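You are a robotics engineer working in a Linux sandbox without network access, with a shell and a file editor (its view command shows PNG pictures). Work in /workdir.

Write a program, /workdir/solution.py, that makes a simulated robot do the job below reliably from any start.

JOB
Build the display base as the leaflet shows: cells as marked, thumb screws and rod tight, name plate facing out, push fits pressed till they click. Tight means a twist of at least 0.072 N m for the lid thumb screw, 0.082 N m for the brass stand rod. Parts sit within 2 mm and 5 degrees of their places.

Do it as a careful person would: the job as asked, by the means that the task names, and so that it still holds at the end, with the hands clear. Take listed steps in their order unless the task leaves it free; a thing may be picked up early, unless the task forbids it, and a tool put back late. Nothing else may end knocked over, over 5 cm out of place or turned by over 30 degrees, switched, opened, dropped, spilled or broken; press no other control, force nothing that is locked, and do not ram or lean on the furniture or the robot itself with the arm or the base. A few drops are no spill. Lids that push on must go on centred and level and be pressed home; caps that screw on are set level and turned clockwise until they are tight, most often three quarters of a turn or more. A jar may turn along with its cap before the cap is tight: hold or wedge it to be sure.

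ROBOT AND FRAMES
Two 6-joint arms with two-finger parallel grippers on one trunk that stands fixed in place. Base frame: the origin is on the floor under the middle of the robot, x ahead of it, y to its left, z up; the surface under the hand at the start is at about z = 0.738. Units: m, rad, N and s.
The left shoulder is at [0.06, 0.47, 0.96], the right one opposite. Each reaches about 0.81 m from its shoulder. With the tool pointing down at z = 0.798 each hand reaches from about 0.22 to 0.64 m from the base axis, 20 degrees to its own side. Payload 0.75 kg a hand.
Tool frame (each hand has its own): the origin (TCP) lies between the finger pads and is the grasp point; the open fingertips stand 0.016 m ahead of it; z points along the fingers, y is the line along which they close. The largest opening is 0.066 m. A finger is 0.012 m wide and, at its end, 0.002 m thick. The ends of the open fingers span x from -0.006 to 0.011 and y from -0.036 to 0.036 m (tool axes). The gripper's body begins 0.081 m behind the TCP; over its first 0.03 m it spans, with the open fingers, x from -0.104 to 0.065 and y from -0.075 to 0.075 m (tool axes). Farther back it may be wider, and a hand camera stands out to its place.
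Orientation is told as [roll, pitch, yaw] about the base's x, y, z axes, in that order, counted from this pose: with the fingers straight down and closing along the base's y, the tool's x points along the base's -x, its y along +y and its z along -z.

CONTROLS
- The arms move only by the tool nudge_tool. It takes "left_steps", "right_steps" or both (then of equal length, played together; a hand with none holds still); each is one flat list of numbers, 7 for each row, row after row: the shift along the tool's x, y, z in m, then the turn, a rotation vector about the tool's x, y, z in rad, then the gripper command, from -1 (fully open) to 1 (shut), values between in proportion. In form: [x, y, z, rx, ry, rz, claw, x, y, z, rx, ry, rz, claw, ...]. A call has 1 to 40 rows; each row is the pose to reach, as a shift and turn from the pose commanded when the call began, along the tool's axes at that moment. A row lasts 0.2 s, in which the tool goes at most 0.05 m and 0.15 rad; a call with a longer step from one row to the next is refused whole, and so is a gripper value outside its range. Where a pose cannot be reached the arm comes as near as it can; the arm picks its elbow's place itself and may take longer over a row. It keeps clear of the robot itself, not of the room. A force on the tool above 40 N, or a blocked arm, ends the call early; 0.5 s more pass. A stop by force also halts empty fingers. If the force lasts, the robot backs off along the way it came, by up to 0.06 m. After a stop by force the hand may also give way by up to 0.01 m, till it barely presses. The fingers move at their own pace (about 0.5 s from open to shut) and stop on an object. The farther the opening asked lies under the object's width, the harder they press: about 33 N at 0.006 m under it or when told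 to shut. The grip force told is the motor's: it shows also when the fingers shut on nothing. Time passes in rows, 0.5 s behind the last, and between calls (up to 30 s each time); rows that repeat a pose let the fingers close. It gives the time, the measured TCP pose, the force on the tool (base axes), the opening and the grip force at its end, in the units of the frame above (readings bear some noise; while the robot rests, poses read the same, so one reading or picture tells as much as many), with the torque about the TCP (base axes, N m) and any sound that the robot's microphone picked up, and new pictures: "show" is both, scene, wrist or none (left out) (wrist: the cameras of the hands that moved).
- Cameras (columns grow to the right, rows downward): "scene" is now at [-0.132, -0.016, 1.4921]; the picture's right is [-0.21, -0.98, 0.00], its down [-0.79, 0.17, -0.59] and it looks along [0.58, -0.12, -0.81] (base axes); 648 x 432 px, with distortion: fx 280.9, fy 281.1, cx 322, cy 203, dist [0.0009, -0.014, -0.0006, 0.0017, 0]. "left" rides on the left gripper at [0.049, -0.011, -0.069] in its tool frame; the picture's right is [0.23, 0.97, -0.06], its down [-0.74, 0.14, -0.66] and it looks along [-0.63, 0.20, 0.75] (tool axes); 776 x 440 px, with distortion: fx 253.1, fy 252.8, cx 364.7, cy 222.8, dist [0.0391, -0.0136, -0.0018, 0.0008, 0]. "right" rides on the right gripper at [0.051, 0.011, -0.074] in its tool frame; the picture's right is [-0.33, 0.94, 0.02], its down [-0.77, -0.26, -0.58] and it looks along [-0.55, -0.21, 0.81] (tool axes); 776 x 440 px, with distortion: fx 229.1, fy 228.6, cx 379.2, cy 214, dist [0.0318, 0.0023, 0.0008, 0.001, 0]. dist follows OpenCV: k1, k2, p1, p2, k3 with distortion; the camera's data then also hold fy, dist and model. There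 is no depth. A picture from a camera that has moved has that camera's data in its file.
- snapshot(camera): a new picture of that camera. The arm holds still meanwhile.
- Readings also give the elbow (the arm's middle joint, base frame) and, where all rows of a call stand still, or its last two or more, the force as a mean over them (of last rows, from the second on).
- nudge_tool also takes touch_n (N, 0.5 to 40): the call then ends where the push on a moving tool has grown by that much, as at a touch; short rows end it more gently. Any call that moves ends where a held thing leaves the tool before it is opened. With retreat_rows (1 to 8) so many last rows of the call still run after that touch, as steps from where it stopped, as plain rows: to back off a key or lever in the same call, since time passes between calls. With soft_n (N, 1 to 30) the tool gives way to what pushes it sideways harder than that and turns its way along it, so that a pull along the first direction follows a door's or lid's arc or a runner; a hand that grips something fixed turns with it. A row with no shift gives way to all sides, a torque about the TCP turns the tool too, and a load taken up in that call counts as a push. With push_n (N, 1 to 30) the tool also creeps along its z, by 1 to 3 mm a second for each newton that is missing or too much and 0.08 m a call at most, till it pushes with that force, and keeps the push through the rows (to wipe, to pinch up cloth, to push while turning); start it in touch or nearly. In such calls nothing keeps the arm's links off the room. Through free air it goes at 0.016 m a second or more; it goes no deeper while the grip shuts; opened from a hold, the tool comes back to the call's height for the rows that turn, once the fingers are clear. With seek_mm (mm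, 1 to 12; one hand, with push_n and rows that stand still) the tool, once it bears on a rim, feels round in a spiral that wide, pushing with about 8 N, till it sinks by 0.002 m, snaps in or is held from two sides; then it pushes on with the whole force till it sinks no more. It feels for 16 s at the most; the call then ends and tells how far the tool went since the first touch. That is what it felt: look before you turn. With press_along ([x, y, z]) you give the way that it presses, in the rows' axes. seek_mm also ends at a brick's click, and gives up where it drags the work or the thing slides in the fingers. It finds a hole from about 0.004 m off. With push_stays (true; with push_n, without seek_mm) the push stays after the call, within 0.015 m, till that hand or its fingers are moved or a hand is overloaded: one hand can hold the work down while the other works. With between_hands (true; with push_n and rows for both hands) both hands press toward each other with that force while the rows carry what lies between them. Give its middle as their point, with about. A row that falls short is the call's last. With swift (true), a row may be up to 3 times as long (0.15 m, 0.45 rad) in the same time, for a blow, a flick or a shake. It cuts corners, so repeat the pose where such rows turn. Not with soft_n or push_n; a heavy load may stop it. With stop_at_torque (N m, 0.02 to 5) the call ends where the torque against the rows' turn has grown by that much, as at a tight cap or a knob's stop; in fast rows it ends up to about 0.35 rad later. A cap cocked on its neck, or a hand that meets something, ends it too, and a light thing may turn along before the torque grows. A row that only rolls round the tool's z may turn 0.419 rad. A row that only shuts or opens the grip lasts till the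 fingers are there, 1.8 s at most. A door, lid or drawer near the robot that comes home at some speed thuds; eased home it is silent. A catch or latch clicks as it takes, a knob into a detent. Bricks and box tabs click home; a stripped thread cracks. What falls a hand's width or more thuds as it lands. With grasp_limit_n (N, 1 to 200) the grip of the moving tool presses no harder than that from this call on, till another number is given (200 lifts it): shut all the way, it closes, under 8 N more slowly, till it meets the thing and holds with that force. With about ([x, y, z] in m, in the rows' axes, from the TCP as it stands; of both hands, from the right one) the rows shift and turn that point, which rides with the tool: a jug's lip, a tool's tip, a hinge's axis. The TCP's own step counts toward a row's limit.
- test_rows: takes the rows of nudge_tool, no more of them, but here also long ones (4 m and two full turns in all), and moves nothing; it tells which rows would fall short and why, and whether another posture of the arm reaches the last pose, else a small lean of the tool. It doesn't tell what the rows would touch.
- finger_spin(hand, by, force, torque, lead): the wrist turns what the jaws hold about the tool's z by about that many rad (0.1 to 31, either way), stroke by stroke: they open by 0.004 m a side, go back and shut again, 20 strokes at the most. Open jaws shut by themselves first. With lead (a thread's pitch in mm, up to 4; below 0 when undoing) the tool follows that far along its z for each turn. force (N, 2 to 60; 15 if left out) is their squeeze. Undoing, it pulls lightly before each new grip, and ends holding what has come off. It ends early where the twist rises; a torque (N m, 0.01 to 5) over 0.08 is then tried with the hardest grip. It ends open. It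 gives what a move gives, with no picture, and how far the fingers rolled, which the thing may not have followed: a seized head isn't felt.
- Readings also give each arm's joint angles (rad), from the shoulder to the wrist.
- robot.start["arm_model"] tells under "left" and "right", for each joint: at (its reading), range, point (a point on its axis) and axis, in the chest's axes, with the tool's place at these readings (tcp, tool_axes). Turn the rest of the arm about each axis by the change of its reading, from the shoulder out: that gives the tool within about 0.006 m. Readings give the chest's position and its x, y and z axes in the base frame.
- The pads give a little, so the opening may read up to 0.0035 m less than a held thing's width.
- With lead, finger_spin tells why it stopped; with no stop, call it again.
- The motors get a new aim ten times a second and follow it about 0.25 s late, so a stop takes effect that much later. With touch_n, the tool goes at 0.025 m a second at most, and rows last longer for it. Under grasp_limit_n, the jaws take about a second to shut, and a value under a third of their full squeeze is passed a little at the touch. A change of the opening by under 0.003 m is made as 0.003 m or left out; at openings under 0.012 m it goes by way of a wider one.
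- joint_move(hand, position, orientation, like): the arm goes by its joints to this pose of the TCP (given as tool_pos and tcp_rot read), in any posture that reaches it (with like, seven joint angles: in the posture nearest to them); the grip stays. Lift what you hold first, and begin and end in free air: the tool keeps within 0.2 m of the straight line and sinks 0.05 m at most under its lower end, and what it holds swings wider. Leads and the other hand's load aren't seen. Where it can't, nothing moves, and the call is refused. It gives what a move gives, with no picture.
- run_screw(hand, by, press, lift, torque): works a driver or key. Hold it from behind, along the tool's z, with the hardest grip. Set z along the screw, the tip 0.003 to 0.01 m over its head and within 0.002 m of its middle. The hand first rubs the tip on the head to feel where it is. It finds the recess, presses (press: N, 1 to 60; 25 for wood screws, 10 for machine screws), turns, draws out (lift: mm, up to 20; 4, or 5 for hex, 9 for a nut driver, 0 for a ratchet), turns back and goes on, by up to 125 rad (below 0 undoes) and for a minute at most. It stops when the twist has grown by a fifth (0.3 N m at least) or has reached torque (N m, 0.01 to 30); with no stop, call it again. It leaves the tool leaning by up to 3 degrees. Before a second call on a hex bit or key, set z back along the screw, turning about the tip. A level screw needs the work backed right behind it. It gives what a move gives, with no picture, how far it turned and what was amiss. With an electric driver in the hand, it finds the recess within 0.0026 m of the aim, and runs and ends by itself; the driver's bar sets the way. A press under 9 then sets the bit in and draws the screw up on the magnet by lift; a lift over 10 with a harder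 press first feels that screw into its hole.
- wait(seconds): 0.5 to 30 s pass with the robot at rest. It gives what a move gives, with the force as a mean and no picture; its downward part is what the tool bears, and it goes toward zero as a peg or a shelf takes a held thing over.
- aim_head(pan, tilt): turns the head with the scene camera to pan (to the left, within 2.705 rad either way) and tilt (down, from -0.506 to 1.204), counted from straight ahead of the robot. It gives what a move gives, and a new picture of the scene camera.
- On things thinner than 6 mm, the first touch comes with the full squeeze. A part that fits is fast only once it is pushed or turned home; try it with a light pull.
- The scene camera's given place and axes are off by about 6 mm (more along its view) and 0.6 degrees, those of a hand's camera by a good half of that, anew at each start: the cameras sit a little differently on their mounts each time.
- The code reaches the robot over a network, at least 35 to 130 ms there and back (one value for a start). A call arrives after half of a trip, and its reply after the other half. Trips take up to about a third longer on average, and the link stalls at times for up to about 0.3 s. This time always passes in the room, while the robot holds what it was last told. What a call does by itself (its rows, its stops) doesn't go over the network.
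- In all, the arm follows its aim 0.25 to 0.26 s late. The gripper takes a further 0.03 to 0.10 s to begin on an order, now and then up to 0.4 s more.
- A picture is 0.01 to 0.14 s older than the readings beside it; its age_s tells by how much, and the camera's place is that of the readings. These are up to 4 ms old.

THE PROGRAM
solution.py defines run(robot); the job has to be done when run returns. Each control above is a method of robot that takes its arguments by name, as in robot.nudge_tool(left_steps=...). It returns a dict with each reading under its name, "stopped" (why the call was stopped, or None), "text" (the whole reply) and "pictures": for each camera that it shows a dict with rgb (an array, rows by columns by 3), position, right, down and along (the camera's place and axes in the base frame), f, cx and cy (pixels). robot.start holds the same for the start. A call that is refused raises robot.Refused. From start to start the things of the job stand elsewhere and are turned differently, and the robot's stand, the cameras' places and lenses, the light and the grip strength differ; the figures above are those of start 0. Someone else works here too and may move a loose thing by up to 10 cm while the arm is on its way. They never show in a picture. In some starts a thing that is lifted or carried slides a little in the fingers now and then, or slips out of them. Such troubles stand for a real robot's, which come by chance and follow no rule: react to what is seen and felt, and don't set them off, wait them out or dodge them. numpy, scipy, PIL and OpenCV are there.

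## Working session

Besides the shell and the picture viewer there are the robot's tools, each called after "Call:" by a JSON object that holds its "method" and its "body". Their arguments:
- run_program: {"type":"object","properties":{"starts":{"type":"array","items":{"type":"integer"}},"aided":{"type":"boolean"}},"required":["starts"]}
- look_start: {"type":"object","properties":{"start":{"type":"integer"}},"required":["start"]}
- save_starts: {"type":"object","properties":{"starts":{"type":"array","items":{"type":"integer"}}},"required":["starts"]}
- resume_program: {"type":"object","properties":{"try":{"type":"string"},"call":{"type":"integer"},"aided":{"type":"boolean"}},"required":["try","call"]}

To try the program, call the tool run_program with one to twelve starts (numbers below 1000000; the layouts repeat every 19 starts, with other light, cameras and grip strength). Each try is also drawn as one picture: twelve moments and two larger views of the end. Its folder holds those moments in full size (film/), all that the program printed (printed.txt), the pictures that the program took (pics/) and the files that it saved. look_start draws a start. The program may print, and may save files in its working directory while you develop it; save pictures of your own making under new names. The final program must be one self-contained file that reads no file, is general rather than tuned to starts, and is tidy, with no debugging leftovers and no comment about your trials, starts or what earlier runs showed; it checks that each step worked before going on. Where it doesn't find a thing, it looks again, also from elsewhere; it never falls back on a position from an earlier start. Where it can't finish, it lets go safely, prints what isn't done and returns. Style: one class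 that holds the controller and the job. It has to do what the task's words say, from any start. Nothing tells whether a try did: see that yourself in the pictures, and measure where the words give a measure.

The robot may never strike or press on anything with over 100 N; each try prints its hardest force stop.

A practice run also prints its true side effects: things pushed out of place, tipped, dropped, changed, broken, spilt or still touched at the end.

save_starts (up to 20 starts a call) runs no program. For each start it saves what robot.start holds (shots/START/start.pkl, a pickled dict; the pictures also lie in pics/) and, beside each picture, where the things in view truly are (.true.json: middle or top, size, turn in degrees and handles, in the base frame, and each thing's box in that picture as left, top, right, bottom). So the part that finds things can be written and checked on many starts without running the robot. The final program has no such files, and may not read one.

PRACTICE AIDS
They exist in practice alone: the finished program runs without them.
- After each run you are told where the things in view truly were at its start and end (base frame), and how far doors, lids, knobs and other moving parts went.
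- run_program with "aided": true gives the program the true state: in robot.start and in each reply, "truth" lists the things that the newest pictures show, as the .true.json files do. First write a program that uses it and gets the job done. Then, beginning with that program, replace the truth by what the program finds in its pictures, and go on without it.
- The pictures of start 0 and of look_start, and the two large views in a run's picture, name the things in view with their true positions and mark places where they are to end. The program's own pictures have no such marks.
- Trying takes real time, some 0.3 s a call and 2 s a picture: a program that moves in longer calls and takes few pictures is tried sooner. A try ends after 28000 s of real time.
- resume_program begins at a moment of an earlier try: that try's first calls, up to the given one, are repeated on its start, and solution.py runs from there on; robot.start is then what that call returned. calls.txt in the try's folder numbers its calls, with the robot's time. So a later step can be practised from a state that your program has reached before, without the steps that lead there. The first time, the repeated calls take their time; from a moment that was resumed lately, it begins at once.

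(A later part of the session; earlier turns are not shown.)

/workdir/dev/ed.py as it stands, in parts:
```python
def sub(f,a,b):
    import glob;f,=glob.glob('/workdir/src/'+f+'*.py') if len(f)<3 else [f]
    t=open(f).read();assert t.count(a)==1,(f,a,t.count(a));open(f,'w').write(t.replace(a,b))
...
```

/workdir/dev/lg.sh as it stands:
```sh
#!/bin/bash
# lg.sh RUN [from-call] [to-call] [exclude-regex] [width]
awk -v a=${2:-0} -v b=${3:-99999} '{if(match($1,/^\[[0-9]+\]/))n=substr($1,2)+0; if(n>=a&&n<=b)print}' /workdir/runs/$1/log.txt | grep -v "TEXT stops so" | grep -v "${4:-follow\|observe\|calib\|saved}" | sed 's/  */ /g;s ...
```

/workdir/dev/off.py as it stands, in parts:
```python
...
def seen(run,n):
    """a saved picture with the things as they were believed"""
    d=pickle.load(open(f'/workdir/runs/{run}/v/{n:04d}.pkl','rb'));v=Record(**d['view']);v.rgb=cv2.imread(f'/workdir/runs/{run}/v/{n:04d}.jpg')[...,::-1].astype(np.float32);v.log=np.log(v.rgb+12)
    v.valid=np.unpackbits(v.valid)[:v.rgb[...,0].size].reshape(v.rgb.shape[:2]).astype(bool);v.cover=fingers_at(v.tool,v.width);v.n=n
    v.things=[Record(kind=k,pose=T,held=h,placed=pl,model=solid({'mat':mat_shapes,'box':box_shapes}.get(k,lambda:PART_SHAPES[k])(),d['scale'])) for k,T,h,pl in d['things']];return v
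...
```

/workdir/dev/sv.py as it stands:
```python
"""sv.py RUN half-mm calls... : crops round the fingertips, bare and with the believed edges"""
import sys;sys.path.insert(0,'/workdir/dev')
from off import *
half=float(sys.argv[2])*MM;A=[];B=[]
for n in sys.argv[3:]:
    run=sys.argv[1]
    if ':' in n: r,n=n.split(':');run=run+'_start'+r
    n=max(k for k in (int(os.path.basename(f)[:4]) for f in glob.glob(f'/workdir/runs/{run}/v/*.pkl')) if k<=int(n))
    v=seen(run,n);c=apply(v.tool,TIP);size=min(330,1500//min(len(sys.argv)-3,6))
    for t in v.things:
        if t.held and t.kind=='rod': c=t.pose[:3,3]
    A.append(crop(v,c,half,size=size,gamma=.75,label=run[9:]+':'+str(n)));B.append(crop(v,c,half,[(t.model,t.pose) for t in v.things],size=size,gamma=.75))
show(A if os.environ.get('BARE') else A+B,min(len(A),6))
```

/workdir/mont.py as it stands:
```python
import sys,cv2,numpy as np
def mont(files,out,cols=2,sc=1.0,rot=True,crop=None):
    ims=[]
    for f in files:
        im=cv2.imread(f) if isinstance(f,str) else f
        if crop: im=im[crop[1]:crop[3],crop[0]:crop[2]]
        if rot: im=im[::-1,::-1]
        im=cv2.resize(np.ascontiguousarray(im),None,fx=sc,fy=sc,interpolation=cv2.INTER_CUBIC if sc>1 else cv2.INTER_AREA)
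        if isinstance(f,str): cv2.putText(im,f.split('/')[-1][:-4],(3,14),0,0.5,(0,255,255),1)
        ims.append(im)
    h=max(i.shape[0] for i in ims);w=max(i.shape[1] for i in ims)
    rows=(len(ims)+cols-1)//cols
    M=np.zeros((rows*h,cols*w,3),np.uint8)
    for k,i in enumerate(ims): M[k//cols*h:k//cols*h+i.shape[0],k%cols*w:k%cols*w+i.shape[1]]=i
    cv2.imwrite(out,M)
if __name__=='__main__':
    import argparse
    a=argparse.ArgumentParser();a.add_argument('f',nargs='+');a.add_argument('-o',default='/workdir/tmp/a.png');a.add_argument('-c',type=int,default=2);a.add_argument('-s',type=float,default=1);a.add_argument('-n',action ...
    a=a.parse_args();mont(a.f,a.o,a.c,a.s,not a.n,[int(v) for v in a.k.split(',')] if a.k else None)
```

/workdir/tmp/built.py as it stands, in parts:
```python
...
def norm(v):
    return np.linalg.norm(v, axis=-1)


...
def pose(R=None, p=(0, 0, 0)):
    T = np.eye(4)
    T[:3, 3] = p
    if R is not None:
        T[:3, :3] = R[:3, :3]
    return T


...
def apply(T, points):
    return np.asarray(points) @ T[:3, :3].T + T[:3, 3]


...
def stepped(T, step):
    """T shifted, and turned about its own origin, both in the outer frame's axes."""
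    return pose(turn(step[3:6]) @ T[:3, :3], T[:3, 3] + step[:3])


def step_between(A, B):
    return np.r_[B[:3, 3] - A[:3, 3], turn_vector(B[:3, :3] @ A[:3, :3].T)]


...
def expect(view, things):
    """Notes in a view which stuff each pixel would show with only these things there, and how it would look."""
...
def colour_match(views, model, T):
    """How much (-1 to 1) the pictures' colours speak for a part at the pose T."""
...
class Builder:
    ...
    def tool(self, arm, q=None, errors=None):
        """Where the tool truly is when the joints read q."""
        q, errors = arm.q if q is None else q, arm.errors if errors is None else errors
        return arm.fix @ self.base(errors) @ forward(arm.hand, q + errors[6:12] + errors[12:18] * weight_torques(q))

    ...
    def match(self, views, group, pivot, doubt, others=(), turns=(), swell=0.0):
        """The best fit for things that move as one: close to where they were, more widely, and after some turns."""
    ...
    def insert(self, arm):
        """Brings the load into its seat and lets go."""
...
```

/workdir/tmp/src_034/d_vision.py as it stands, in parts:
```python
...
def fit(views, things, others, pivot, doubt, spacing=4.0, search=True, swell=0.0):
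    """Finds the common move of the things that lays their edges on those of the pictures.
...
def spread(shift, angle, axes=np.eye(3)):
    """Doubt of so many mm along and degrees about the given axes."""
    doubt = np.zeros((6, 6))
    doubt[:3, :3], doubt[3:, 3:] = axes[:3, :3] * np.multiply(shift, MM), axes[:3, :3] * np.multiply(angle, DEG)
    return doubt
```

View /workdir/tmp/a.png

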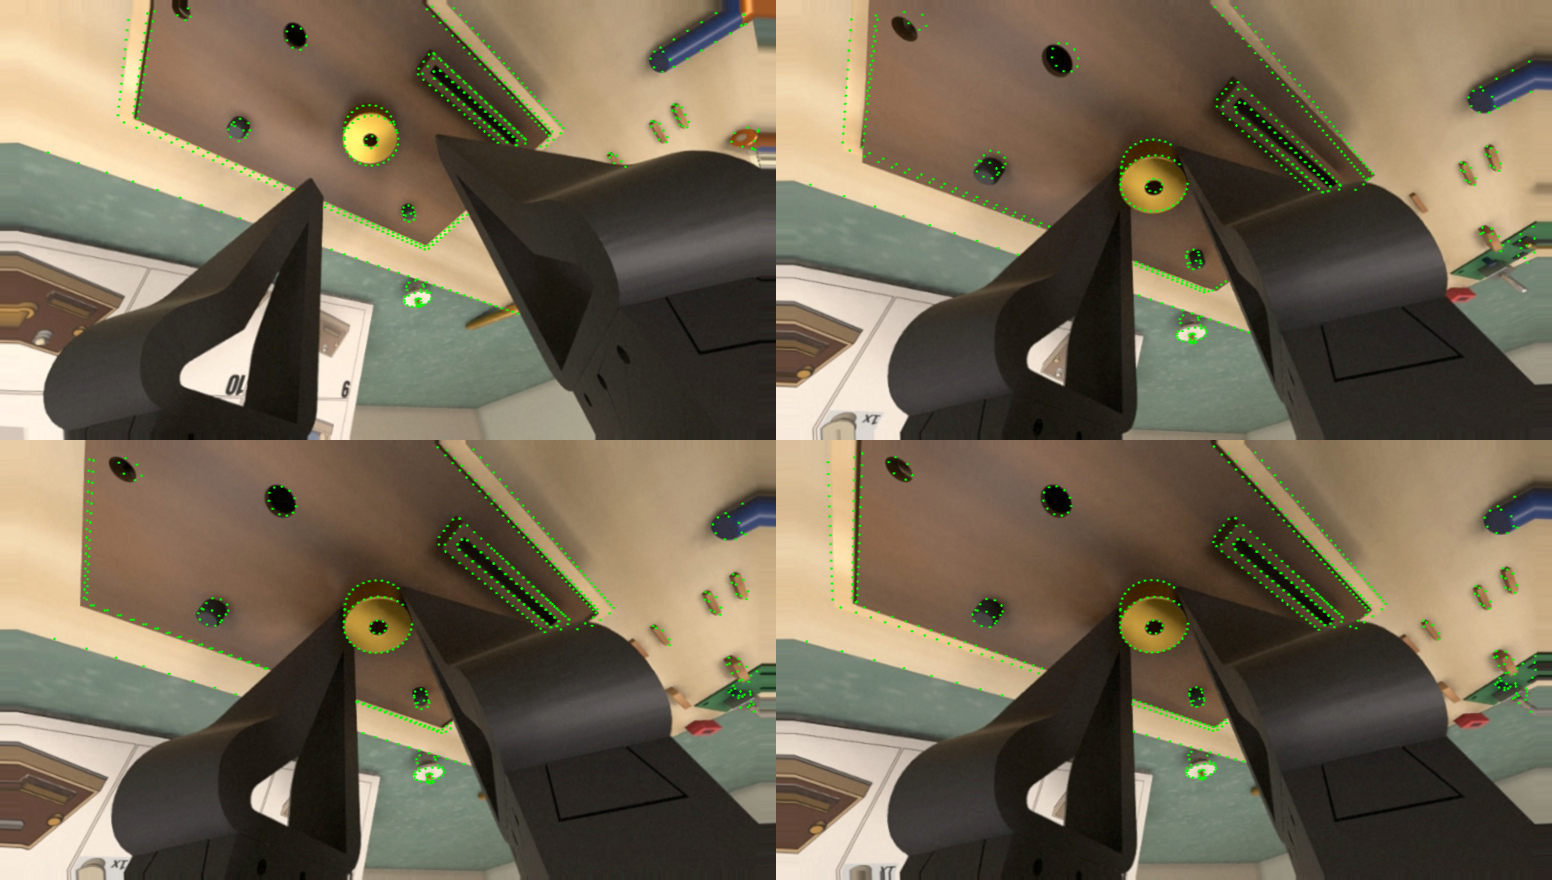

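```bash
cd /workdir && export OMP_NUM_THREADS=1 OPENBLAS_NUM_THREADS=1; bash dev/lg.sh 035_start19 440 467 "saved\|follow\|mat" 140; python dev/sv.py 035 45 19:462 19:466 19:480 20:524; ls runs/035_start19 | grep -v "state\|views" | tr '\n' ' '
```

```text
[441] observe box 0.94 465 [1.4 0 -0.4] [-0.9 -0.2 0.2]
[441] held plate 0.97 111 [0.1 0 0.5 0.1 0.9 0.3] crop 72
[444] observe box 0.92 447 [0.1 -0.1 0] [0.4 -0.1 0]
[444] held plate 0.93 111 [-0.1 0.1 0 -0.3 0 -0.3] crop 73
[447] >> above [0.9 -0.7 7.5 -0.2 -0.2 0.1] w 1.8 F [7.4 8 -2.3] 
[448] >> lowered [1.4 -0.6 6.5 -0.1 -0.3 0] w 1.8 F [-1.9 -3.6 5.9] 
[449] >> rub 4 [2.9 -0.3 3.5 -0.3 -0.3 -0.2] w 1.8 F [-4.6 -5.8 5.7] 
[450] >> rub 4 [1.7 0 2.6 -0.3 -0.2 -0.4] w 1.8 F [-5.8 -7.1 6.5] 
[451] BEFORE TRUE [-32.6 -40 49] yaw -96.0 tilt 8 box [0.477, -0.097] -95.0
[452] >> press_home 6 [1.6 0.4 2.4 -0.3 -0.2 -0.2] w 1.8 F [-3.5 -3.4 16] 
[453] >> press_home 9 [1.6 0.3 2.5 -0.1 0 -0.3] w 1.8 F [-3.7 -4.8 16.7] 
[454] >> press_home 12 [1.6 0.3 2.5 0 0 -0.3] w 1.8 F [0.1 -0.6 20.8] 
[455] >> press_home 15 [1.6 0.3 2.5 0 0 -0.3] w 1.8 F [1.2 1.6 21.4] 
[456] >> press_home 18 [1.6 0.3 2.4 0 0 -0.3] w 1.8 F [0.7 -0.3 25.3] 
[457] >> press_home 21 [1.6 0.1 1.9 0 0 -0.3] w 1.8 F [-2 -2.1 26.1] 
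[458] >> press_home 24 [2.4 0.1 -1.8 -0.1 -0.2 -0.2] w 1.8 F [0.3 0.3 27.8] 
[459] >> press_home 25 [2.3 -0.1 -2.8 -0.2 -0.3 -0.2] w 1.8 F [-5.5 -6.7 29.3] 
[460] >> press 1 [2.5 -1 -2.8 -0.4 -0.3 -0.2] w 1.8 F [-2.9 -2.7 0.8] 
[461] AFTER TRUE [-32.6 -40 49] yaw -95.0 tilt 8 box [0.477, -0.097] -95.0
[462] observe box 0.81 364 [-1.2 -0.2 0] [-0.3 0 0]
[462] held plate 0.91 101 [0.2 -0.4 -3.9 -1.1 9.1 0.6] crop 74
[463] grip 7.9 -> 7.6 0.0
[465] grip 50.0 -> 49.7 0.1
[466] observe box 0.81 597 [0 1.3 0.1] [0.4 -0.4 0.3]
[466] fit plate 0.88 80 [0.1 0.4 0.8 0.5 -1.2 0.9] crop 75
[466] SEATED True [0.3 0.6 1.6] tilt 1.3 TRUE [-31.6 -39.9 49] yaw -95.0 tilt 8 box [0.477, -0.097] -95.0
[466] ===== 5 rod t 2632 sim 1034
[466] PICK rod left cost 1.1 True [0 0 48.8] 9.0 tilt [-37, -38] at [-337.4 50.4 2.1]
built.py calls.txt crops film film.png joints.pkl log.txt pics printed.txt sends.pkl solution.py v 
```

View /workdir/tmp/a.png

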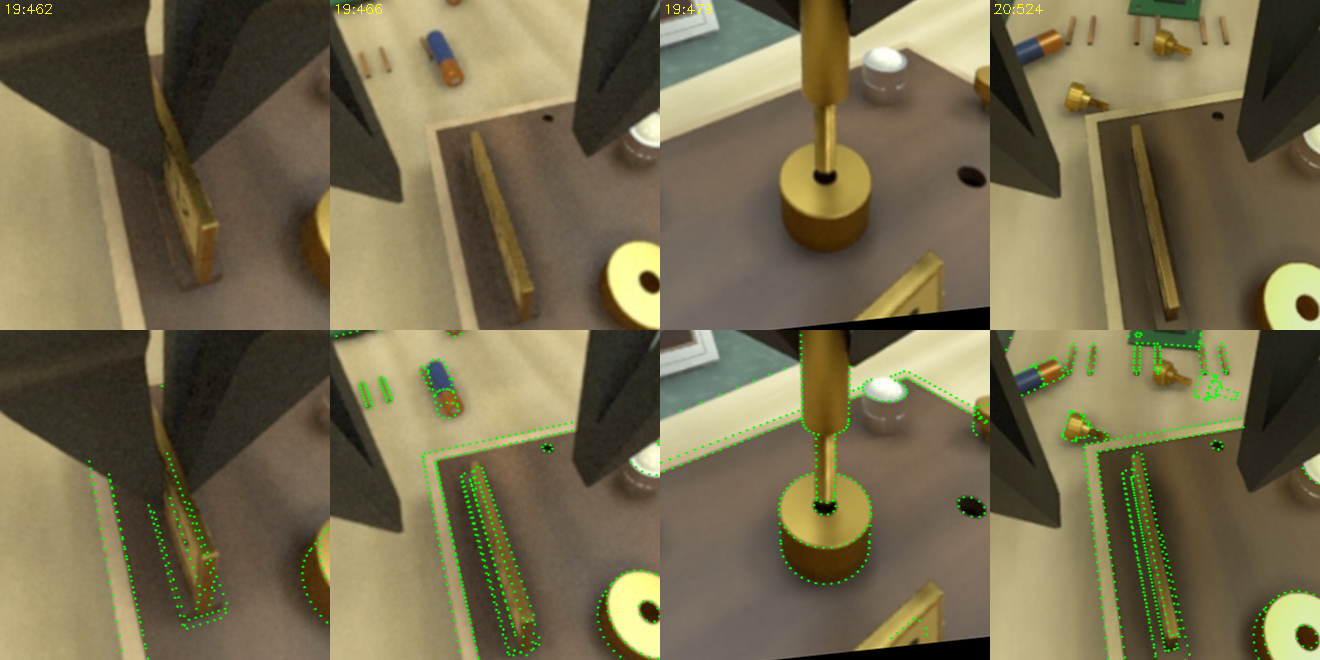

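```bash
cd /workdir && python - <<'E'
import glob,re,collections,numpy as np
S=collections.defaultdict(list);low=collections.defaultdict(list)
for f in sorted(glob.glob('runs/0[23]*/log.txt')):
    if int(f[5:8])<27: continue
    L=open(f).read().splitlines();kind=None
    for i,l in enumerate(L):
        if '=====' in l: kind=l.split()[3]
        m=re.match(r'\[(\d+)\] observe box ([\d.]+) (\d+)',l)
        if m:
            held='held' in (L[i+1] if i+1<len(L) else '')
            S[kind,held].append((float(m[2]),int(m[3])))
            if float(m[2])<.62 and int(m[3])>=200: low[f[5:-8]].append(f"{m[1]}{'h'*held}:{m[2][1:]}")
for k,v in sorted(S.items(),key=str):
    v=np.array(v);print(k,len(v),'share q',np.quantile(v[:,0],[0,.05,.2,.5]).round(2),'count q',np.quantile(v[:,1],[0,.05,.5]).round())
for k,v in low.items(): print(k,len(v),*v[:12])
E
sed -n '/^def fit/,/^def [a-z_]*(.*/p' src/d_vision.py; cat src/e_find.py | sed -n '/^def expect/,$p'
```

```text
('board', False) 6 share q [0.83 0.83 0.83 0.9 ] count q [ 61.  64. 206.]
('board', True) 26 share q [0.72 0.76 0.8  0.86] count q [285. 298. 627.]
('cap', False) 24 share q [0.   0.74 0.8  0.84] count q [  0.  34. 412.]
('cap', True) 40 share q [0.67 0.72 0.79 0.82] count q [120. 271. 614.]
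('cell', False) 27 share q [0.8  0.81 0.84 0.89] count q [160. 198. 905.]
('cell', True) 41 share q [0.66 0.8  0.87 0.89] count q [ 13. 241. 682.]
('flasher', False) 4 share q [0.77 0.77 0.77 0.78] count q [261. 281. 511.]
('flasher', True) 19 share q [0.76 0.77 0.79 0.84] count q [ 94. 309. 796.]
('lamp', False) 134 share q [0.   0.29 0.69 0.83] count q [  0. 200. 571.]
('lamp', True) 161 share q [0.12 0.33 0.67 0.77] count q [181. 257. 439.]
('lid', False) 82 share q [0.   0.42 0.83 0.87] count q [  0.  49. 738.]
('lid', True) 91 share q [0.   0.   0.   0.72] count q [ 0.  0. 56.]
('mount', False) 29 share q [0.   0.   0.71 0.87] count q [  0.   0. 422.]
('mount', True) 40 share q [0.69 0.73 0.84 0.92] count q [ 73. 114. 373.]
('plate', False) 32 share q [0.29 0.62 0.69 0.77] count q [ 76. 187. 608.]
('plate', True) 33 share q [0.23 0.4  0.68 0.78] count q [332. 358. 429.]
('rod', False) 293 share q [0.58 0.65 0.8  0.86] count q [305. 534. 713.]
('rod', True) 208 share q [0.   0.64 0.73 0.8 ] count q [  0.  87. 392.]
('screw', False) 436 share q [0.   0.68 0.75 0.82] count q [  0. 146. 576.]
('screw', True) 344 share q [0.   0.75 0.82 0.87] count q [  0. 245. 465.]
(None, False) 9 share q [0.83 0.83 0.85 0.86] count q [577. 590. 612.]
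030_start10 1 301h:.60
030_start2 1 497h:.55
030_start3 1 382:.58
030_start4 4 113h:.43 188h:.51 200h:.51 211h:.57
030_start7 12 363:.33 381h:.47 383h:.23 394h:.29 398:.29 530:.60 535:.61 540:.60 545:.59 550:.60 555:.61 662:.59
034_start22 2 90:.61 380:.60
034_start29 1 135:.61
034_start34 1 585:.58
035_start22 1 373h:.60
035_start28 4 130h:.56 140h:.58 150h:.59 169:.34
035_start30 22 156:.57 158:.42 160:.52 162:.45 164:.52 166:.43 178:.53 196h:.39 199h:.46 216h:.42 220:.44 222:.42
035_start32 1 385:.61
035_start33 1 190h:.58
035_start34 22 270h:.30 272h:.15 285h:.12 289:.11 291:.18 311:.26 313:.35 315:.36 334:.35 336:.31 338:.25 366h:.12
def fit(views, things, others, pivot, doubt, spacing=4.0, search=True, swell=0.0):
    """Finds the common move of the things that lays their edges on those of the pictures.

    The columns of doubt are the moves (shift, turn about pivot) of one standard deviation each; the search
    over their whole range uses the first five views. Things may look larger or smaller by the share swell
    without being taken for nearer or farther. Gives the move as a pose, the share of edges met, how closely
    they are met (0 to 1), their number and the covariance left.
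    """
    size = doubt.shape[1] + 1
    state, weight = np.zeros(size), np.eye(size)
    result = Record(move=np.eye(4), share=0.0, closeness=0.0, count=0, covariance=doubt @ doubt.T)
    for reach, blurs in ((0, ()), (6, (3.0, 2.2, 1.6, 1.2)), (3, (1.2, 0.9, 0.7, 0.7)))[0 if search else 1:]:
        placed = [(model, result.move @ T) for model, T in things]
        seen = [(view, visible_edges(view, placed, others, spacing)) for view in (views if reach else views[:5])]
        seen = [(view, edges, pixel_flow(view, edges.point, apply(result.move, pivot)) @ block_diag(doubt, swell))
                for view, edges in seen if len(edges.pixel) >= 6]
        if not seen:
            result.share = result.closeness = 0.0
            return result
        if not reach:
            state = rough_step(seen)
        else:
            rows = [(np.einsum("nk,nkp->np", edges.normal, flow), edges.alone, *edge_candidates(view, edges, reach))
                    for view, edges, flow in seen]
            across, alone, offsets, strengths = map(np.concatenate, zip(*rows))
            offsets += (across[:, :-1] @ state[:-1])[:, None]
            for blur in blurs:
                misses = offsets - (across @ state)[:, None]
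                belief = strengths * np.exp(-0.5 * (misses / blur) ** 2)
                belief *= (np.where(alone, 1, 0.3) / (belief.sum(1) + 0.25) / (1.5 * blur) ** 2)[:, None]
                weight = (across.T * belief.sum(1)) @ across + np.eye(size)
                state = state + np.linalg.solve(weight, across.T @ (belief * misses).sum(1) - state)
            misses, clear = offsets - (across @ state)[:, None], np.minimum(2.5 * strengths, 1)
            result.share, result.count = (clear * (abs(misses) < 1.2)).max(1).mean(), len(misses)
            result.closeness = (clear * np.exp(-misses ** 2)).max(1).mean()
        result.move = stepped(pose(p=pivot), doubt @ state[:-1]) @ pose(p=-pivot)
    result.covariance = doubt @ np.linalg.inv(weight)[:-1, :-1] @ doubt.T
    return result


def swell_of(model):
def expect(view, things):
    """Notes in a view which stuff each pixel would show with only these things there, and how it would look."""
    rows, columns = view.valid.shape
    view.grid = np.stack(np.meshgrid(np.arange(0.0, columns, 2), np.arange(0.0, rows, 2)), -1)
    hits = cast([*things, *view.cover], view.pose[:3, 3], rays_through(view, view.grid.reshape(-1, 2)))
    view.depth, view.stuff = (a.reshape(view.grid.shape[:2]) for a in hits[:2])
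    view.depth[ndimage.binary_dilation(view.stuff == STUFF["finger"], iterations=5) | ~view.valid[::2, ::2]] = 0
    view.tints = TINTS.astype(np.float32)
    for name, affected in (("mat", slice(None)), ("table", STUFF["table"])):
        sample = view.log[::2, ::2][(view.stuff == STUFF[name]) & (view.depth > 0) & (view.depth < 0.45)]
        if len(sample) > 200:
            view.tints[affected] += np.median(sample, 0) - view.tints[STUFF[name]]


def expect_too(view, model, T):
    """Adds one more thing to what a view is expected to show."""
    frame = project(view, apply(T, model.frame))
    near = ((view.grid >= frame.min(0)) & (view.grid <= frame.max(0))).all(-1)
    depth, stuff = cast([(model, T)], view.pose[:3, 3], rays_through(view, view.grid[near]))[:2]
    view.stuff[near] = np.where(depth < view.depth[near], stuff, view.stuff[near])
    view.depth[near] = np.minimum(depth, view.depth[near])


def likeness(view, colours, stuff):
    """The log likelihood that log colours belong to a stuff."""
    red, green, blue = np.moveaxis(np.maximum(colours, colours[..., 1:2] - 1.1) - view.tints[stuff], -1, 0)
    odd = (np.stack([green, red - green, blue - green], -1) / VARIETY[stuff]) ** 2
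    return -4 * np.log1p(odd.sum(-1) / 5) - np.log(VARIETY[stuff]).sum(-1)


def evidence(view, pixels, stuffs):
    """How much (-1 to 1) pixels speak for the likeliest of some stuffs rather than for what is expected there."""
    colours = at_pixels(view.log, pixels)
    best = np.max([likeness(view, colours, stuff) for stuff in stuffs], 0)
    rival = np.maximum(likeness(view, colours, at_pixels(view.stuff, pixels / 2)), 0)
    return np.tanh((best - rival) / 3)


def in_sight(view, points, pixels):
    return at_pixels(view.depth, pixels / 2) > norm(points - view.pose[:3, 3]) - 4 * MM


def colour_match(views, model, T):
    """How much (-1 to 1) the pictures' colours speak for a part at the pose T."""
    marks = [np.zeros(3)]
    for view in views:
        frame = project(view, apply(T, model.frame))
        pixels = np.stack(np.meshgrid(*np.linspace(frame.min(0), frame.max(0), 26).T), -1).reshape(-1, 2)
        depth, stuff = cast([(model, T)], view.pose[:3, 3], rays_through(view, pixels))[:2]
        shown = (depth < at_pixels(view.depth, pixels / 2) + 2 * MM) & (stuff != STUFF["unknown"])
        marks.append(evidence(view, pixels[shown], [stuff[shown]]))
    return np.concatenate(marks).mean()


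def coloured_spots(views, kind, model, things):
    """The places just above the known things at which all pictures show a part's main colour."""
    pitch, size = 3 * MM, np.sort(model.high - model.low)
    x, y = np.meshgrid(np.arange(-0.53, 0.53, pitch), np.arange(-0.23, 0.26, pitch))
    floor = np.stack([x, y, np.minimum(ground(things, np.stack([x, y, 0 * x], -1)), 0.04)], -1)
    floor[..., 2] = ndimage.grey_opening(floor[..., 2], 13)
    points = floor + np.array(MAIN_COLOURS[kind][1])[:, None, None, None] * MM * UP
    total, count = np.zeros((2, *points.shape[:-1]), np.float32)
    for view in views:
        close = norm(floor[..., :2] - view.pose[:2, 3]) < 1.3 * view.pose[2, 3]
        pixels = project(view, points[:, close])
        seen = in_sight(view, points[:, close], pixels)
        total[:, close] += seen * at_pixels(view.marks, pixels / 2)
        count[:, close] += seen
    sure = np.maximum(total / (count + 0.4), 0).max(0)
    too_wide = ndimage.uniform_filter(sure, int((2 * size[1] + 0.02) / pitch)) > 0.45
    sure *= ~ndimage.maximum_filter(too_wide, int((2 * size[1] + 0.05) / pitch))
    blobs = ndimage.gaussian_filter(sure, 0.22 * size[1] / pitch) - ndimage.gaussian_filter(sure, size[1] / pitch)
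    peaks = (blobs == ndimage.maximum_filter(blobs, 9)) & (blobs > 0.02)
    return floor[peaks][np.argsort(-blobs[peaks])[:10]]


def rough_pose(views, poses, model, body, spot, slack):
    """The pose near a spot in which points of a part cover the most pixels of their colour; slack lets it rise and lean."""
    random = np.random.default_rng(int(10 * slack))
    extent = norm(np.ptp(apply(poses[0], model.frame), axis=0)[:2])
    sizes = np.array([0.17 * extent, 0.17 * extent, 5 * MM * slack, 5 * DEG * slack, 5 * DEG * slack, 15 * DEG])
    poses = np.array(poses) @ pose(p=model.middle)
    guesses = np.c_[random.normal(size=(1200, 6)), random.integers(len(poses), size=1200)]
    for jitter, keep in ((0.6, 25), (0.35, 12), (0.2, 8), (0.1, 5), (0, 1)):
        T = poses[guesses[:, 6].astype(int)]
        T[:, :3, :3] = Rotation.from_rotvec(guesses[:, 3:6] * sizes[3:]).as_matrix() @ T[:, :3, :3]
        T[:, :3, 3] += spot + guesses[:, :3] * sizes[:3]
        points = (body - model.middle) @ T[:, :3, :3].transpose(0, 2, 1) + T[:, None, :3, 3]
        score = sum(at_pixels(view.marks, project(view, points) / 2).mean(1) for view in views) / len(views)
        best = np.argsort(0.004 * (guesses[:, 2:5] ** 2).sum(1) - score)[:keep]
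        guesses = np.r_[guesses[best], guesses[random.choice(best, 300)] + random.normal(size=(300, 7)) * np.r_[[jitter] * 6, 0]]
    return T[best[0]] @ pose(p=-model.middle), score[best[0]]


def merit(views, kind, model, things, T, share):
    """Scores a pose of a loose part by its edges, its colours and whether it rests on something; about 1 is sure."""
    gap = 0 if kind == "rod" else gap_between([(model, T)], things, 0.01)
    return share + 0.5 * min(colour_match(views, model, T), 0.55) - 0.06 * max(abs(gap) / MM - 1.2, 0)


def part_at(views, kind, model, things, spot):
    """The best pose for a part near a spot, with its score."""
    body = np.concatenate([wire_frame(shape) for shape in PART_SHAPES[kind] if shape.stuff in MAIN_COLOURS[kind][0]])
    body = (body.mean(0) + (body - body.mean(0)) * np.random.default_rng(0).uniform(0.7, 1, (len(body), 1))) * model.unit
    body = np.random.default_rng(0).permutation(body)[:70]
    best = Record(score=0.0, pose=None)
    for slack, (number, face) in itertools.product((0.2, 1.0, 0.7), enumerate(FACES[kind])):
        guess, hint = rough_pose(views, rest_poses(kind, model, face, 24), model, body, spot, slack)
        middle = apply(guess, model.middle)
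        doubt = spread((2.5, 2.5, 3.5 * slack), (6 * slack, 6 * slack, 5))
        for yaw in () if hint < -0.2 else (0,) if SYMMETRY[kind] > 1 and abs(face[2, 2]) > 0.99 else (0, math.pi):
            T = pose(turn(yaw * guess[:3, :3] @ face[2]), middle) @ pose(p=-middle) @ guess
            for rough in (1, 0.4):
                result = fit(views, [(model, T)], things, middle, rough * doubt, 2.5, swell=swell_of(model))
                T = result.move @ T
                if result.share < 0.35:
                    break
            else:
                score = merit(views, kind, model, things, T, result.share) - 0.1 * bool(number)
                if score > best.score + 0.02:
                    best = Record(score=score, pose=T)
        if best.score > 1.08 or (slack == 1 and number == len(FACES[kind]) - 1 and best.score < 0.3):
            break
    return best


def find_parts(views, kind, model, things, wanted):
    """Up to so many loose parts of one kind among the things that the views expect, the surest first."""
    for view in views:
        view.marks = evidence(view, view.grid, [STUFF[name] for name in MAIN_COLOURS[kind][0]]) * (view.depth > 0)
        if kind == "plate":
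            view.marks = (view.marks + 2 * ndimage.maximum_filter(view.marks, 3)) / 3
    chosen = []
    for spot in coloured_spots(views, kind, model, things):
        above = spot + MAIN_COLOURS[kind][1][-1] * MM * UP
        near = sorted((view for view in views if in_sight(view, above, project(view, above))),
                      key=lambda view: norm(view.pose[:3, 3] - spot))[:7]
        find = near and part_at(near, kind, model, things, spot)
        if find and find.score:
            rivals = [other for other in chosen if gap_between([(model, find.pose)], [(model, other.pose)], MM) < -1.2 * MM
                      or norm(apply(find.pose, model.middle) - apply(other.pose, model.middle)) < 0.01]
            if all(find.score > other.score for other in rivals):
                chosen = [other for other in chosen if not any(other is rival for rival in rivals)] + [find]
        if sum(find.score > 1 for find in chosen) >= wanted:
            break
    return sorted(chosen, key=lambda find: -find.score)


SURVEY_SPOTS = ((60, -20), (20, 100), (30, -120), (190, -110), (330, -110), (420, -20), (320, 80), (170, 90), (80, 0))
```

```bash
cd /workdir && export OMP_NUM_THREADS=1 OPENBLAS_NUM_THREADS=1; sed -n '/^def rough_step/,/^def fit/p' src/d_vision.py; cat > tmp/w1.py <<'E'
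import sys;sys.path.insert(0,'/workdir/dev')
from off import *
import time
np.set_printoptions(precision=1,suppress=True)
rnd=np.random.default_rng(0)
for r,ns in (('035_start30',(158,164,196,199,220)),('035_start34',(270,289,311,334)),('030_start7',(363,381,394,535,662)),('030_start4',(113,188,211)),('035_start28',(130,169)),('030_start2',(497,))):
  for n in ns:
    try: v=seen(r,n)
    except Exception as e: print(r,n,e);continue
    G=[t for t in v.things if t.kind=='box' or t.placed];O=[(t.model,t.pose) for t in v.things if not(t.kind=='box' or t.placed)];piv=G[0].pose[:3,3]
    t0=time.time();res=[]
    for k in range(12):
        M=stepped(pose(p=piv),spread((20,20,0),(0,0,8))@rnd.normal(size=6))@pose(p=-piv)
        x=fit([v],[(t.model,M@t.pose) for t in G],O,apply(M,piv),spread((12,12,1),(.3,.3,6)),5);res.append((x.share,x.count,x.move@M))
    res.sort(key=lambda x:-x[0]);print(r,n,'%.1fs'%(time.time()-t0),*['%.2f %d %s'%(a,c,(step_between(G[0].pose,M@G[0].pose)*U)[[0,1,5]].round()) for a,c,M in res[:4]])
E
python tmp/w1.py
```

```text
def rough_step(seen):
    """Searches the whole range of doubt for the best overlay; the flows are pixels for each standard deviation."""
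    random = np.random.default_rng(0)
    chosen = [random.permutation(len(flow))[:200 // len(seen)] for _, _, flow in seen]
    seen = [(view, subset(edges, some), flow[some]) for (view, edges, flow), some in zip(seen, chosen)]
    across = np.concatenate([np.einsum("nk,nkp->np", e.normal, flow) for _, e, flow in seen])
    power, axes = np.linalg.eigh(across.T @ across / len(across))
    pixels = np.sqrt(np.maximum(power, 1e-9))
    guesses = random.normal(size=(1200, len(power))) * 1.2
    guesses[0] = 0
    for width, keep in ((max(3.0, pixels.max() / 2.5), 40), (max(2.5, pixels.max() / 4), 25), (2.0, 12), (1.5, 1)):
        score = -0.003 * (guesses ** 2).sum(1)
        for view, e, flow in seen:
            spots = (e.pixel + (guesses @ flow.reshape(-1, len(power)).T).reshape(len(guesses), -1, 2)).astype(np.float32)
            arm = (width * e.normal).astype(np.float32)
            steps = (at_pixels(view.log, spots + arm) - at_pixels(view.log, spots - arm)) * np.float32(width ** -0.7)
            score += edge_strength(steps, e.change.astype(np.float32)).sum(1) / len(across)
        best = guesses[np.argsort(-score)[:keep]]
        jitter = (random.normal(size=(500, len(power))) * np.minimum(0.5 * width / pixels, 0.7)) @ axes.T
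        guesses = np.r_[best, best[random.integers(keep, size=500)] + jitter * random.uniform(0.2, 1, (500, 1))]
    return best[0]


def edge_candidates(view, edges, reach):
    """The three best edges within reach (pixels) across each edge point: their offsets and strengths."""
    ticks = np.arange(-reach - 2, reach + 3)
    line = edges.pixel[:, None] + ticks[:, None] * edges.normal[:, None]
    along = (edges.normal[:, ::-1] * (1, -1))[:, None]
    profile = sum(between_pixels(view.rgb, line + k * along) for k in (-1.3, 0, 1.3)) / 3 + 12
    slope = norm(profile[:, 2:] - profile[:, :-2])
    strength = edge_strength(np.log(profile[:, 3:-1] / profile[:, 1:-3]), edges.change[:, None])
    before, here, after = slope[:, :-2], slope[:, 1:-1], slope[:, 2:]
    strength *= (here >= before) & (here > after) & (here > 4)
    offset = ticks[2:-2] + np.clip(0.5 * (after - before) / np.maximum(2 * here - before - after, 1e-6), -0.5, 0.5)
    best = np.argsort(-strength, axis=1)[:, :3]
    return np.take_along_axis(offset, best, 1), np.take_along_axis(strength, best, 1)


def fit(views, things, others, pivot, doubt, spacing=4.0, search=True, swell=0.0):
035_start30 158 0.9s 0.92 369 [-26.   2.  -3.] 0.92 369 [-26.   2.  -3.] 0.92 369 [-26.   2.  -3.] 0.92 369 [-26.   2.  -3.]
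035_start30 164 1.1s 0.88 338 [-26.   2.  -3.] 0.88 384 [-26.   1.  -3.] 0.88 383 [-26.   1.  -3.] 0.87 390 [-26.   1.  -3.]
035_start30 196 1.3s 0.79 373 [-26.   1.  -3.] 0.78 373 [-26.   1.  -3.] 0.78 373 [-26.   1.  -3.] 0.51 360 [-21.   1.  -3.]
035_start30 199 1.4s 0.77 426 [-27.   2.  -3.] 0.76 423 [-27.   2.  -3.] 0.51 421 [-24.   1.  -4.] 0.48 382 [-12.   2.  -3.]
035_start30 220 1.3s 0.80 402 [-26.   2.  -4.] 0.80 403 [-26.   2.  -4.] 0.79 402 [-26.   2.  -4.] 0.44 328 [-3.  1. -3.]
035_start34 270 1.4s 0.77 231 [ -4. -17.  11.] 0.77 231 [ -3. -17.  11.] 0.76 231 [ -3. -17.  11.] 0.76 231 [ -4. -17.  11.]
035_start34 289 1.3s 0.72 290 [ -3. -18.  11.] 0.72 290 [ -3. -18.  11.] 0.72 290 [ -3. -18.  11.] 0.72 290 [ -3. -18.  11.]
035_start34 311 1.2s 0.92 486 [ -3. -18.  11.] 0.92 486 [ -3. -18.  11.] 0.92 485 [ -3. -18.  11.] 0.92 485 [ -3. -18.  11.]
035_start34 334 1.0s 0.93 399 [ -4. -17.  11.] 0.93 397 [ -4. -17.  11.] 0.93 397 [ -4. -17.  11.] 0.93 396 [ -4. -17.  11.]
030_start7 363 1.2s 0.84 371 [ 3. 18. 11.] 0.83 373 [ 3. 18. 11.] 0.82 374 [ 3. 18. 11.] 0.82 374 [ 3. 18. 11.]
030_start7 381 1.2s 0.82 361 [ 5. 18. 11.] 0.82 360 [ 5. 18. 11.] 0.82 359 [ 5. 18. 11.] 0.81 361 [ 5. 18. 11.]
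030_start7 394 1.4s 0.80 396 [ 6. 18. 11.] 0.80 396 [ 6. 18. 11.] 0.80 396 [ 6. 18. 11.] 0.80 397 [ 6. 18. 11.]
030_start7 535 1.4s 0.69 354 [ 2. -0.  0.] 0.64 357 [0. 0. 1.] 0.63 361 [0. 0. 1.] 0.63 357 [0. 0. 1.]
030_start7 662 0.5s 0.63 127 [ 1. -0.  2.] 0.63 126 [ 1. -0.  2.] 0.62 125 [ 1. -0.  1.] 0.51 128 [-0. -1.  2.]
030_start4 113 1.3s 0.45 225 [ 2. -1. -1.] 0.45 225 [ 2. -1. -1.] 0.43 228 [ 2. -1. -2.] 0.42 226 [ 2. -1. -1.]
030_start4 188 1.4s 0.54 226 [-1. -1. -1.] 0.53 223 [-3. -1. -0.] 0.52 223 [-3. -1. -0.] 0.51 227 [-1. -1. -1.]
030_start4 211 1.3s 0.56 241 [ 3. -1. -1.] 0.54 235 [-2. -1. -0.] 0.52 232 [-2. -1. -1.] 0.49 230 [-1. -2. -1.]
035_start28 130 1.4s 0.56 450 [ 3. -2.  3.] 0.48 460 [ 4. -2.  3.] 0.34 499 [-13.  -8.   3.] 0.27 468 [ 2. -6.  2.]
035_start28 169 1.1s 0.88 433 [  6. -12.   9.] 0.87 433 [  6. -12.   9.] 0.87 435 [  6. -12.   9.] 0.87 435 [  6. -12.   9.]
030_start2 497 1.7s 0.57 319 [ 0. -0.  0.] 0.56 319 [-0. -0. -0.] 0.56 321 [ 0. -0. -0.] 0.56 320 [-0. -1. -0.]
```

```bash
cd /workdir && export OMP_NUM_THREADS=1 OPENBLAS_NUM_THREADS=1; cp -r src tmp/src_035; cat > tmp/w2.py <<'E'
import sys;sys.path.insert(0,'/workdir/dev')
from off import *
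import collections
R=collections.defaultdict(list)
for f in sorted(glob.glob('runs/0[23]*/log.txt')):
    if int(f[5:8])<28: continue
    r=f[5:-8];L=open(f).read().splitlines()
    for i,l in enumerate(L):
        if 'SEATED' in l:
            n=int(l.split(']')[0][1:]);kind=L[i-1].split()[2];share=L[i-1].split()[3]
            try: v=seen(r,n)
            except Exception: continue
            C=[t for t in v.things if t.kind==kind and t.placed]
            if not C: continue
            p=min(C,key=lambda t:norm(t.pose[:3,3]-v.tool[:3,3]));O=[(t.model,t.pose) for t in v.things if t is not p]
            x=fit([v],[(p.model,p.pose)],O,p.pose[:3,3],spread((1.5,1.5,3),(3,3,1)),3)
            expect(v,O);c=colour_match([v],p.model,x.move@p.pose)
            R[kind].append((round(c,2),r[1:3]+'_'+r[9:],n,l.split()[2][0],share,re.sub(r' +',' ',l.split('TRUE')[-1].split('box')[0])))
for k,v in R.items():
    v.sort();print(k,len(v),[float(x[0]) for x in v][:14],v[-1][0])
    for x in v[:3]: print('    ',*x)
E
python tmp/w2.py; cat dev/ed.py
```

```text
lid 24 [0.34, 0.43, 0.53, 0.56, 0.56, 0.57, 0.58, 0.59, 0.6, 0.61, 0.61, 0.62, 0.67, 0.67] 0.78
     0.34 30_4 89 T 0.88  [-1. -0.1 37. ] yaw -93.0 tilt 0 
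     0.43 35_33 115 T 0.97  [ 0. 0. 36.] yaw -90.0 tilt 0 
     0.53 35_33 108 F 0.89  [ 0. 0. 36.] yaw -90.0 tilt 0 
screw 40 [-0.96, -0.94, -0.91, -0.91, -0.91, -0.28, -0.09, -0.01, -0.0, 0.17, 0.41, 0.49, 0.5, 0.51] 0.85
     -0.96 34_19 367 F 0.35  [115.8 20. 6. ] yaw -98.0 tilt 70 
     -0.94 34_20 211 F 0.32  [-189.3 37. 6. ] yaw 79.0 tilt 70 
     -0.91 34_19 360 F 0.55  [115.8 20. 6. ] yaw -98.0 tilt 70 
lamp 43 [-0.76, 0.03, 0.06, 0.13, 0.16, 0.26, 0.26, 0.28, 0.3, 0.32, 0.32, 0.32, 0.34, 0.36] 0.93
     -0.76 35_30 353 F 0.12  [70.6 31.8 42. ] yaw 100.0 tilt 0 
     0.03 35_30 328 T 1.00  [69.9 29.7 42. ] yaw 101.0 tilt 0 
     0.06 35_33 467 T 0.97  [47.8 30.4 44. ] yaw -34.0 tilt 3 
rod 24 [-0.86, -0.84, -0.57, -0.23, -0.16, -0.12, 0.2, 0.22, 0.22, 0.23, 0.25, 0.42, 0.43, 0.52] 0.69
     -0.86 34_34 585 F 0.24  [-29.3 80.6 27. ] yaw -26.0 tilt 113 
     -0.84 34_22 380 F 0.36  [-36. -7. 42.] yaw -155.0 tilt 85 
     -0.57 34_19 785 F 0.20  [53.3 4.2 39. ] yaw -152.0 tilt 90 
mount 10 [0.27, 0.54, 0.56, 0.71, 0.72, 0.73, 0.76, 0.78, 0.86, 0.88] 0.88
     0.27 34_20 657 T 0.87  [ 0. 0. 159.] yaw 96.0 tilt 0 
     0.54 34_30 574 T 0.88  [ 0. -0. 151.] yaw 27.0 tilt 0 
     0.56 30_7 662 T 0.71  [ -0. 0. 159.] yaw 51.0 tilt 0 
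cell 10 [0.36, 0.42, 0.45, 0.48, 0.52, 0.59, 0.62, 0.63, 0.68, 0.69] 0.69
     0.36 30_2 104 T 0.93  [-39. 0.7 22. ] yaw -89.0 tilt 11 
     0.42 30_2 69 T 0.97  [-39.5 -26.3 22. ] yaw -89.0 tilt 2 
     0.45 30_2 145 T 0.82  [-40.1 26.4 23. ] yaw -87.0 tilt 6 
cap 5 [0.62, 0.64, 0.76, 0.77, 0.82] 0.82
     0.62 34_27 707 T 0.98  [ 43. -15. 42.] yaw -40.0 tilt 0 
     0.64 30_2 574 T 0.82  [ 42.7 -15.7 42. ] yaw 155.0 tilt 0 
     0.76 34_19 742 T 0.97  [ 44.2 -16.3 43. ] yaw 45.0 tilt 0 
plate 15 [-0.79, 0.23, 0.44, 0.49, 0.51, 0.53, 0.55, 0.56, 0.57, 0.62, 0.7, 0.74, 0.74, 0.77] 0.78
     -0.79 30_7 417 T 0.94  [ -65.3 -114.9 2. ] yaw -76.0 tilt 90 
     0.23 30_9 267 T 0.94  [-28.1 -38.7 47. ] yaw -81.0 tilt 11 
     0.44 30_7 398 T 0.79  [-48.1 -53.2 45. ] yaw -89.0 tilt 0 
def sub(f,a,b):
    import glob;f,=glob.glob('/workdir/src/'+f+'*.py') if len(f)<3 else [f]
    t=open(f).read();assert t.count(a)==1,(f,a,t.count(a));open(f,'w').write(t.replace(a,b))
def between(f,a,b,new):
    """replaces from the start of a up to the start of b"""
    import glob;f,=glob.glob('/workdir/src/'+f+'*.py') if len(f)<3 else [f]
    t=open(f).read();assert t.count(a)==1,(f,a,t.count(a));i=t.index(a);j=t.index(b,i+1) if b else len(t);open(f,'w').write(t[:i]+new+t[j:])
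```

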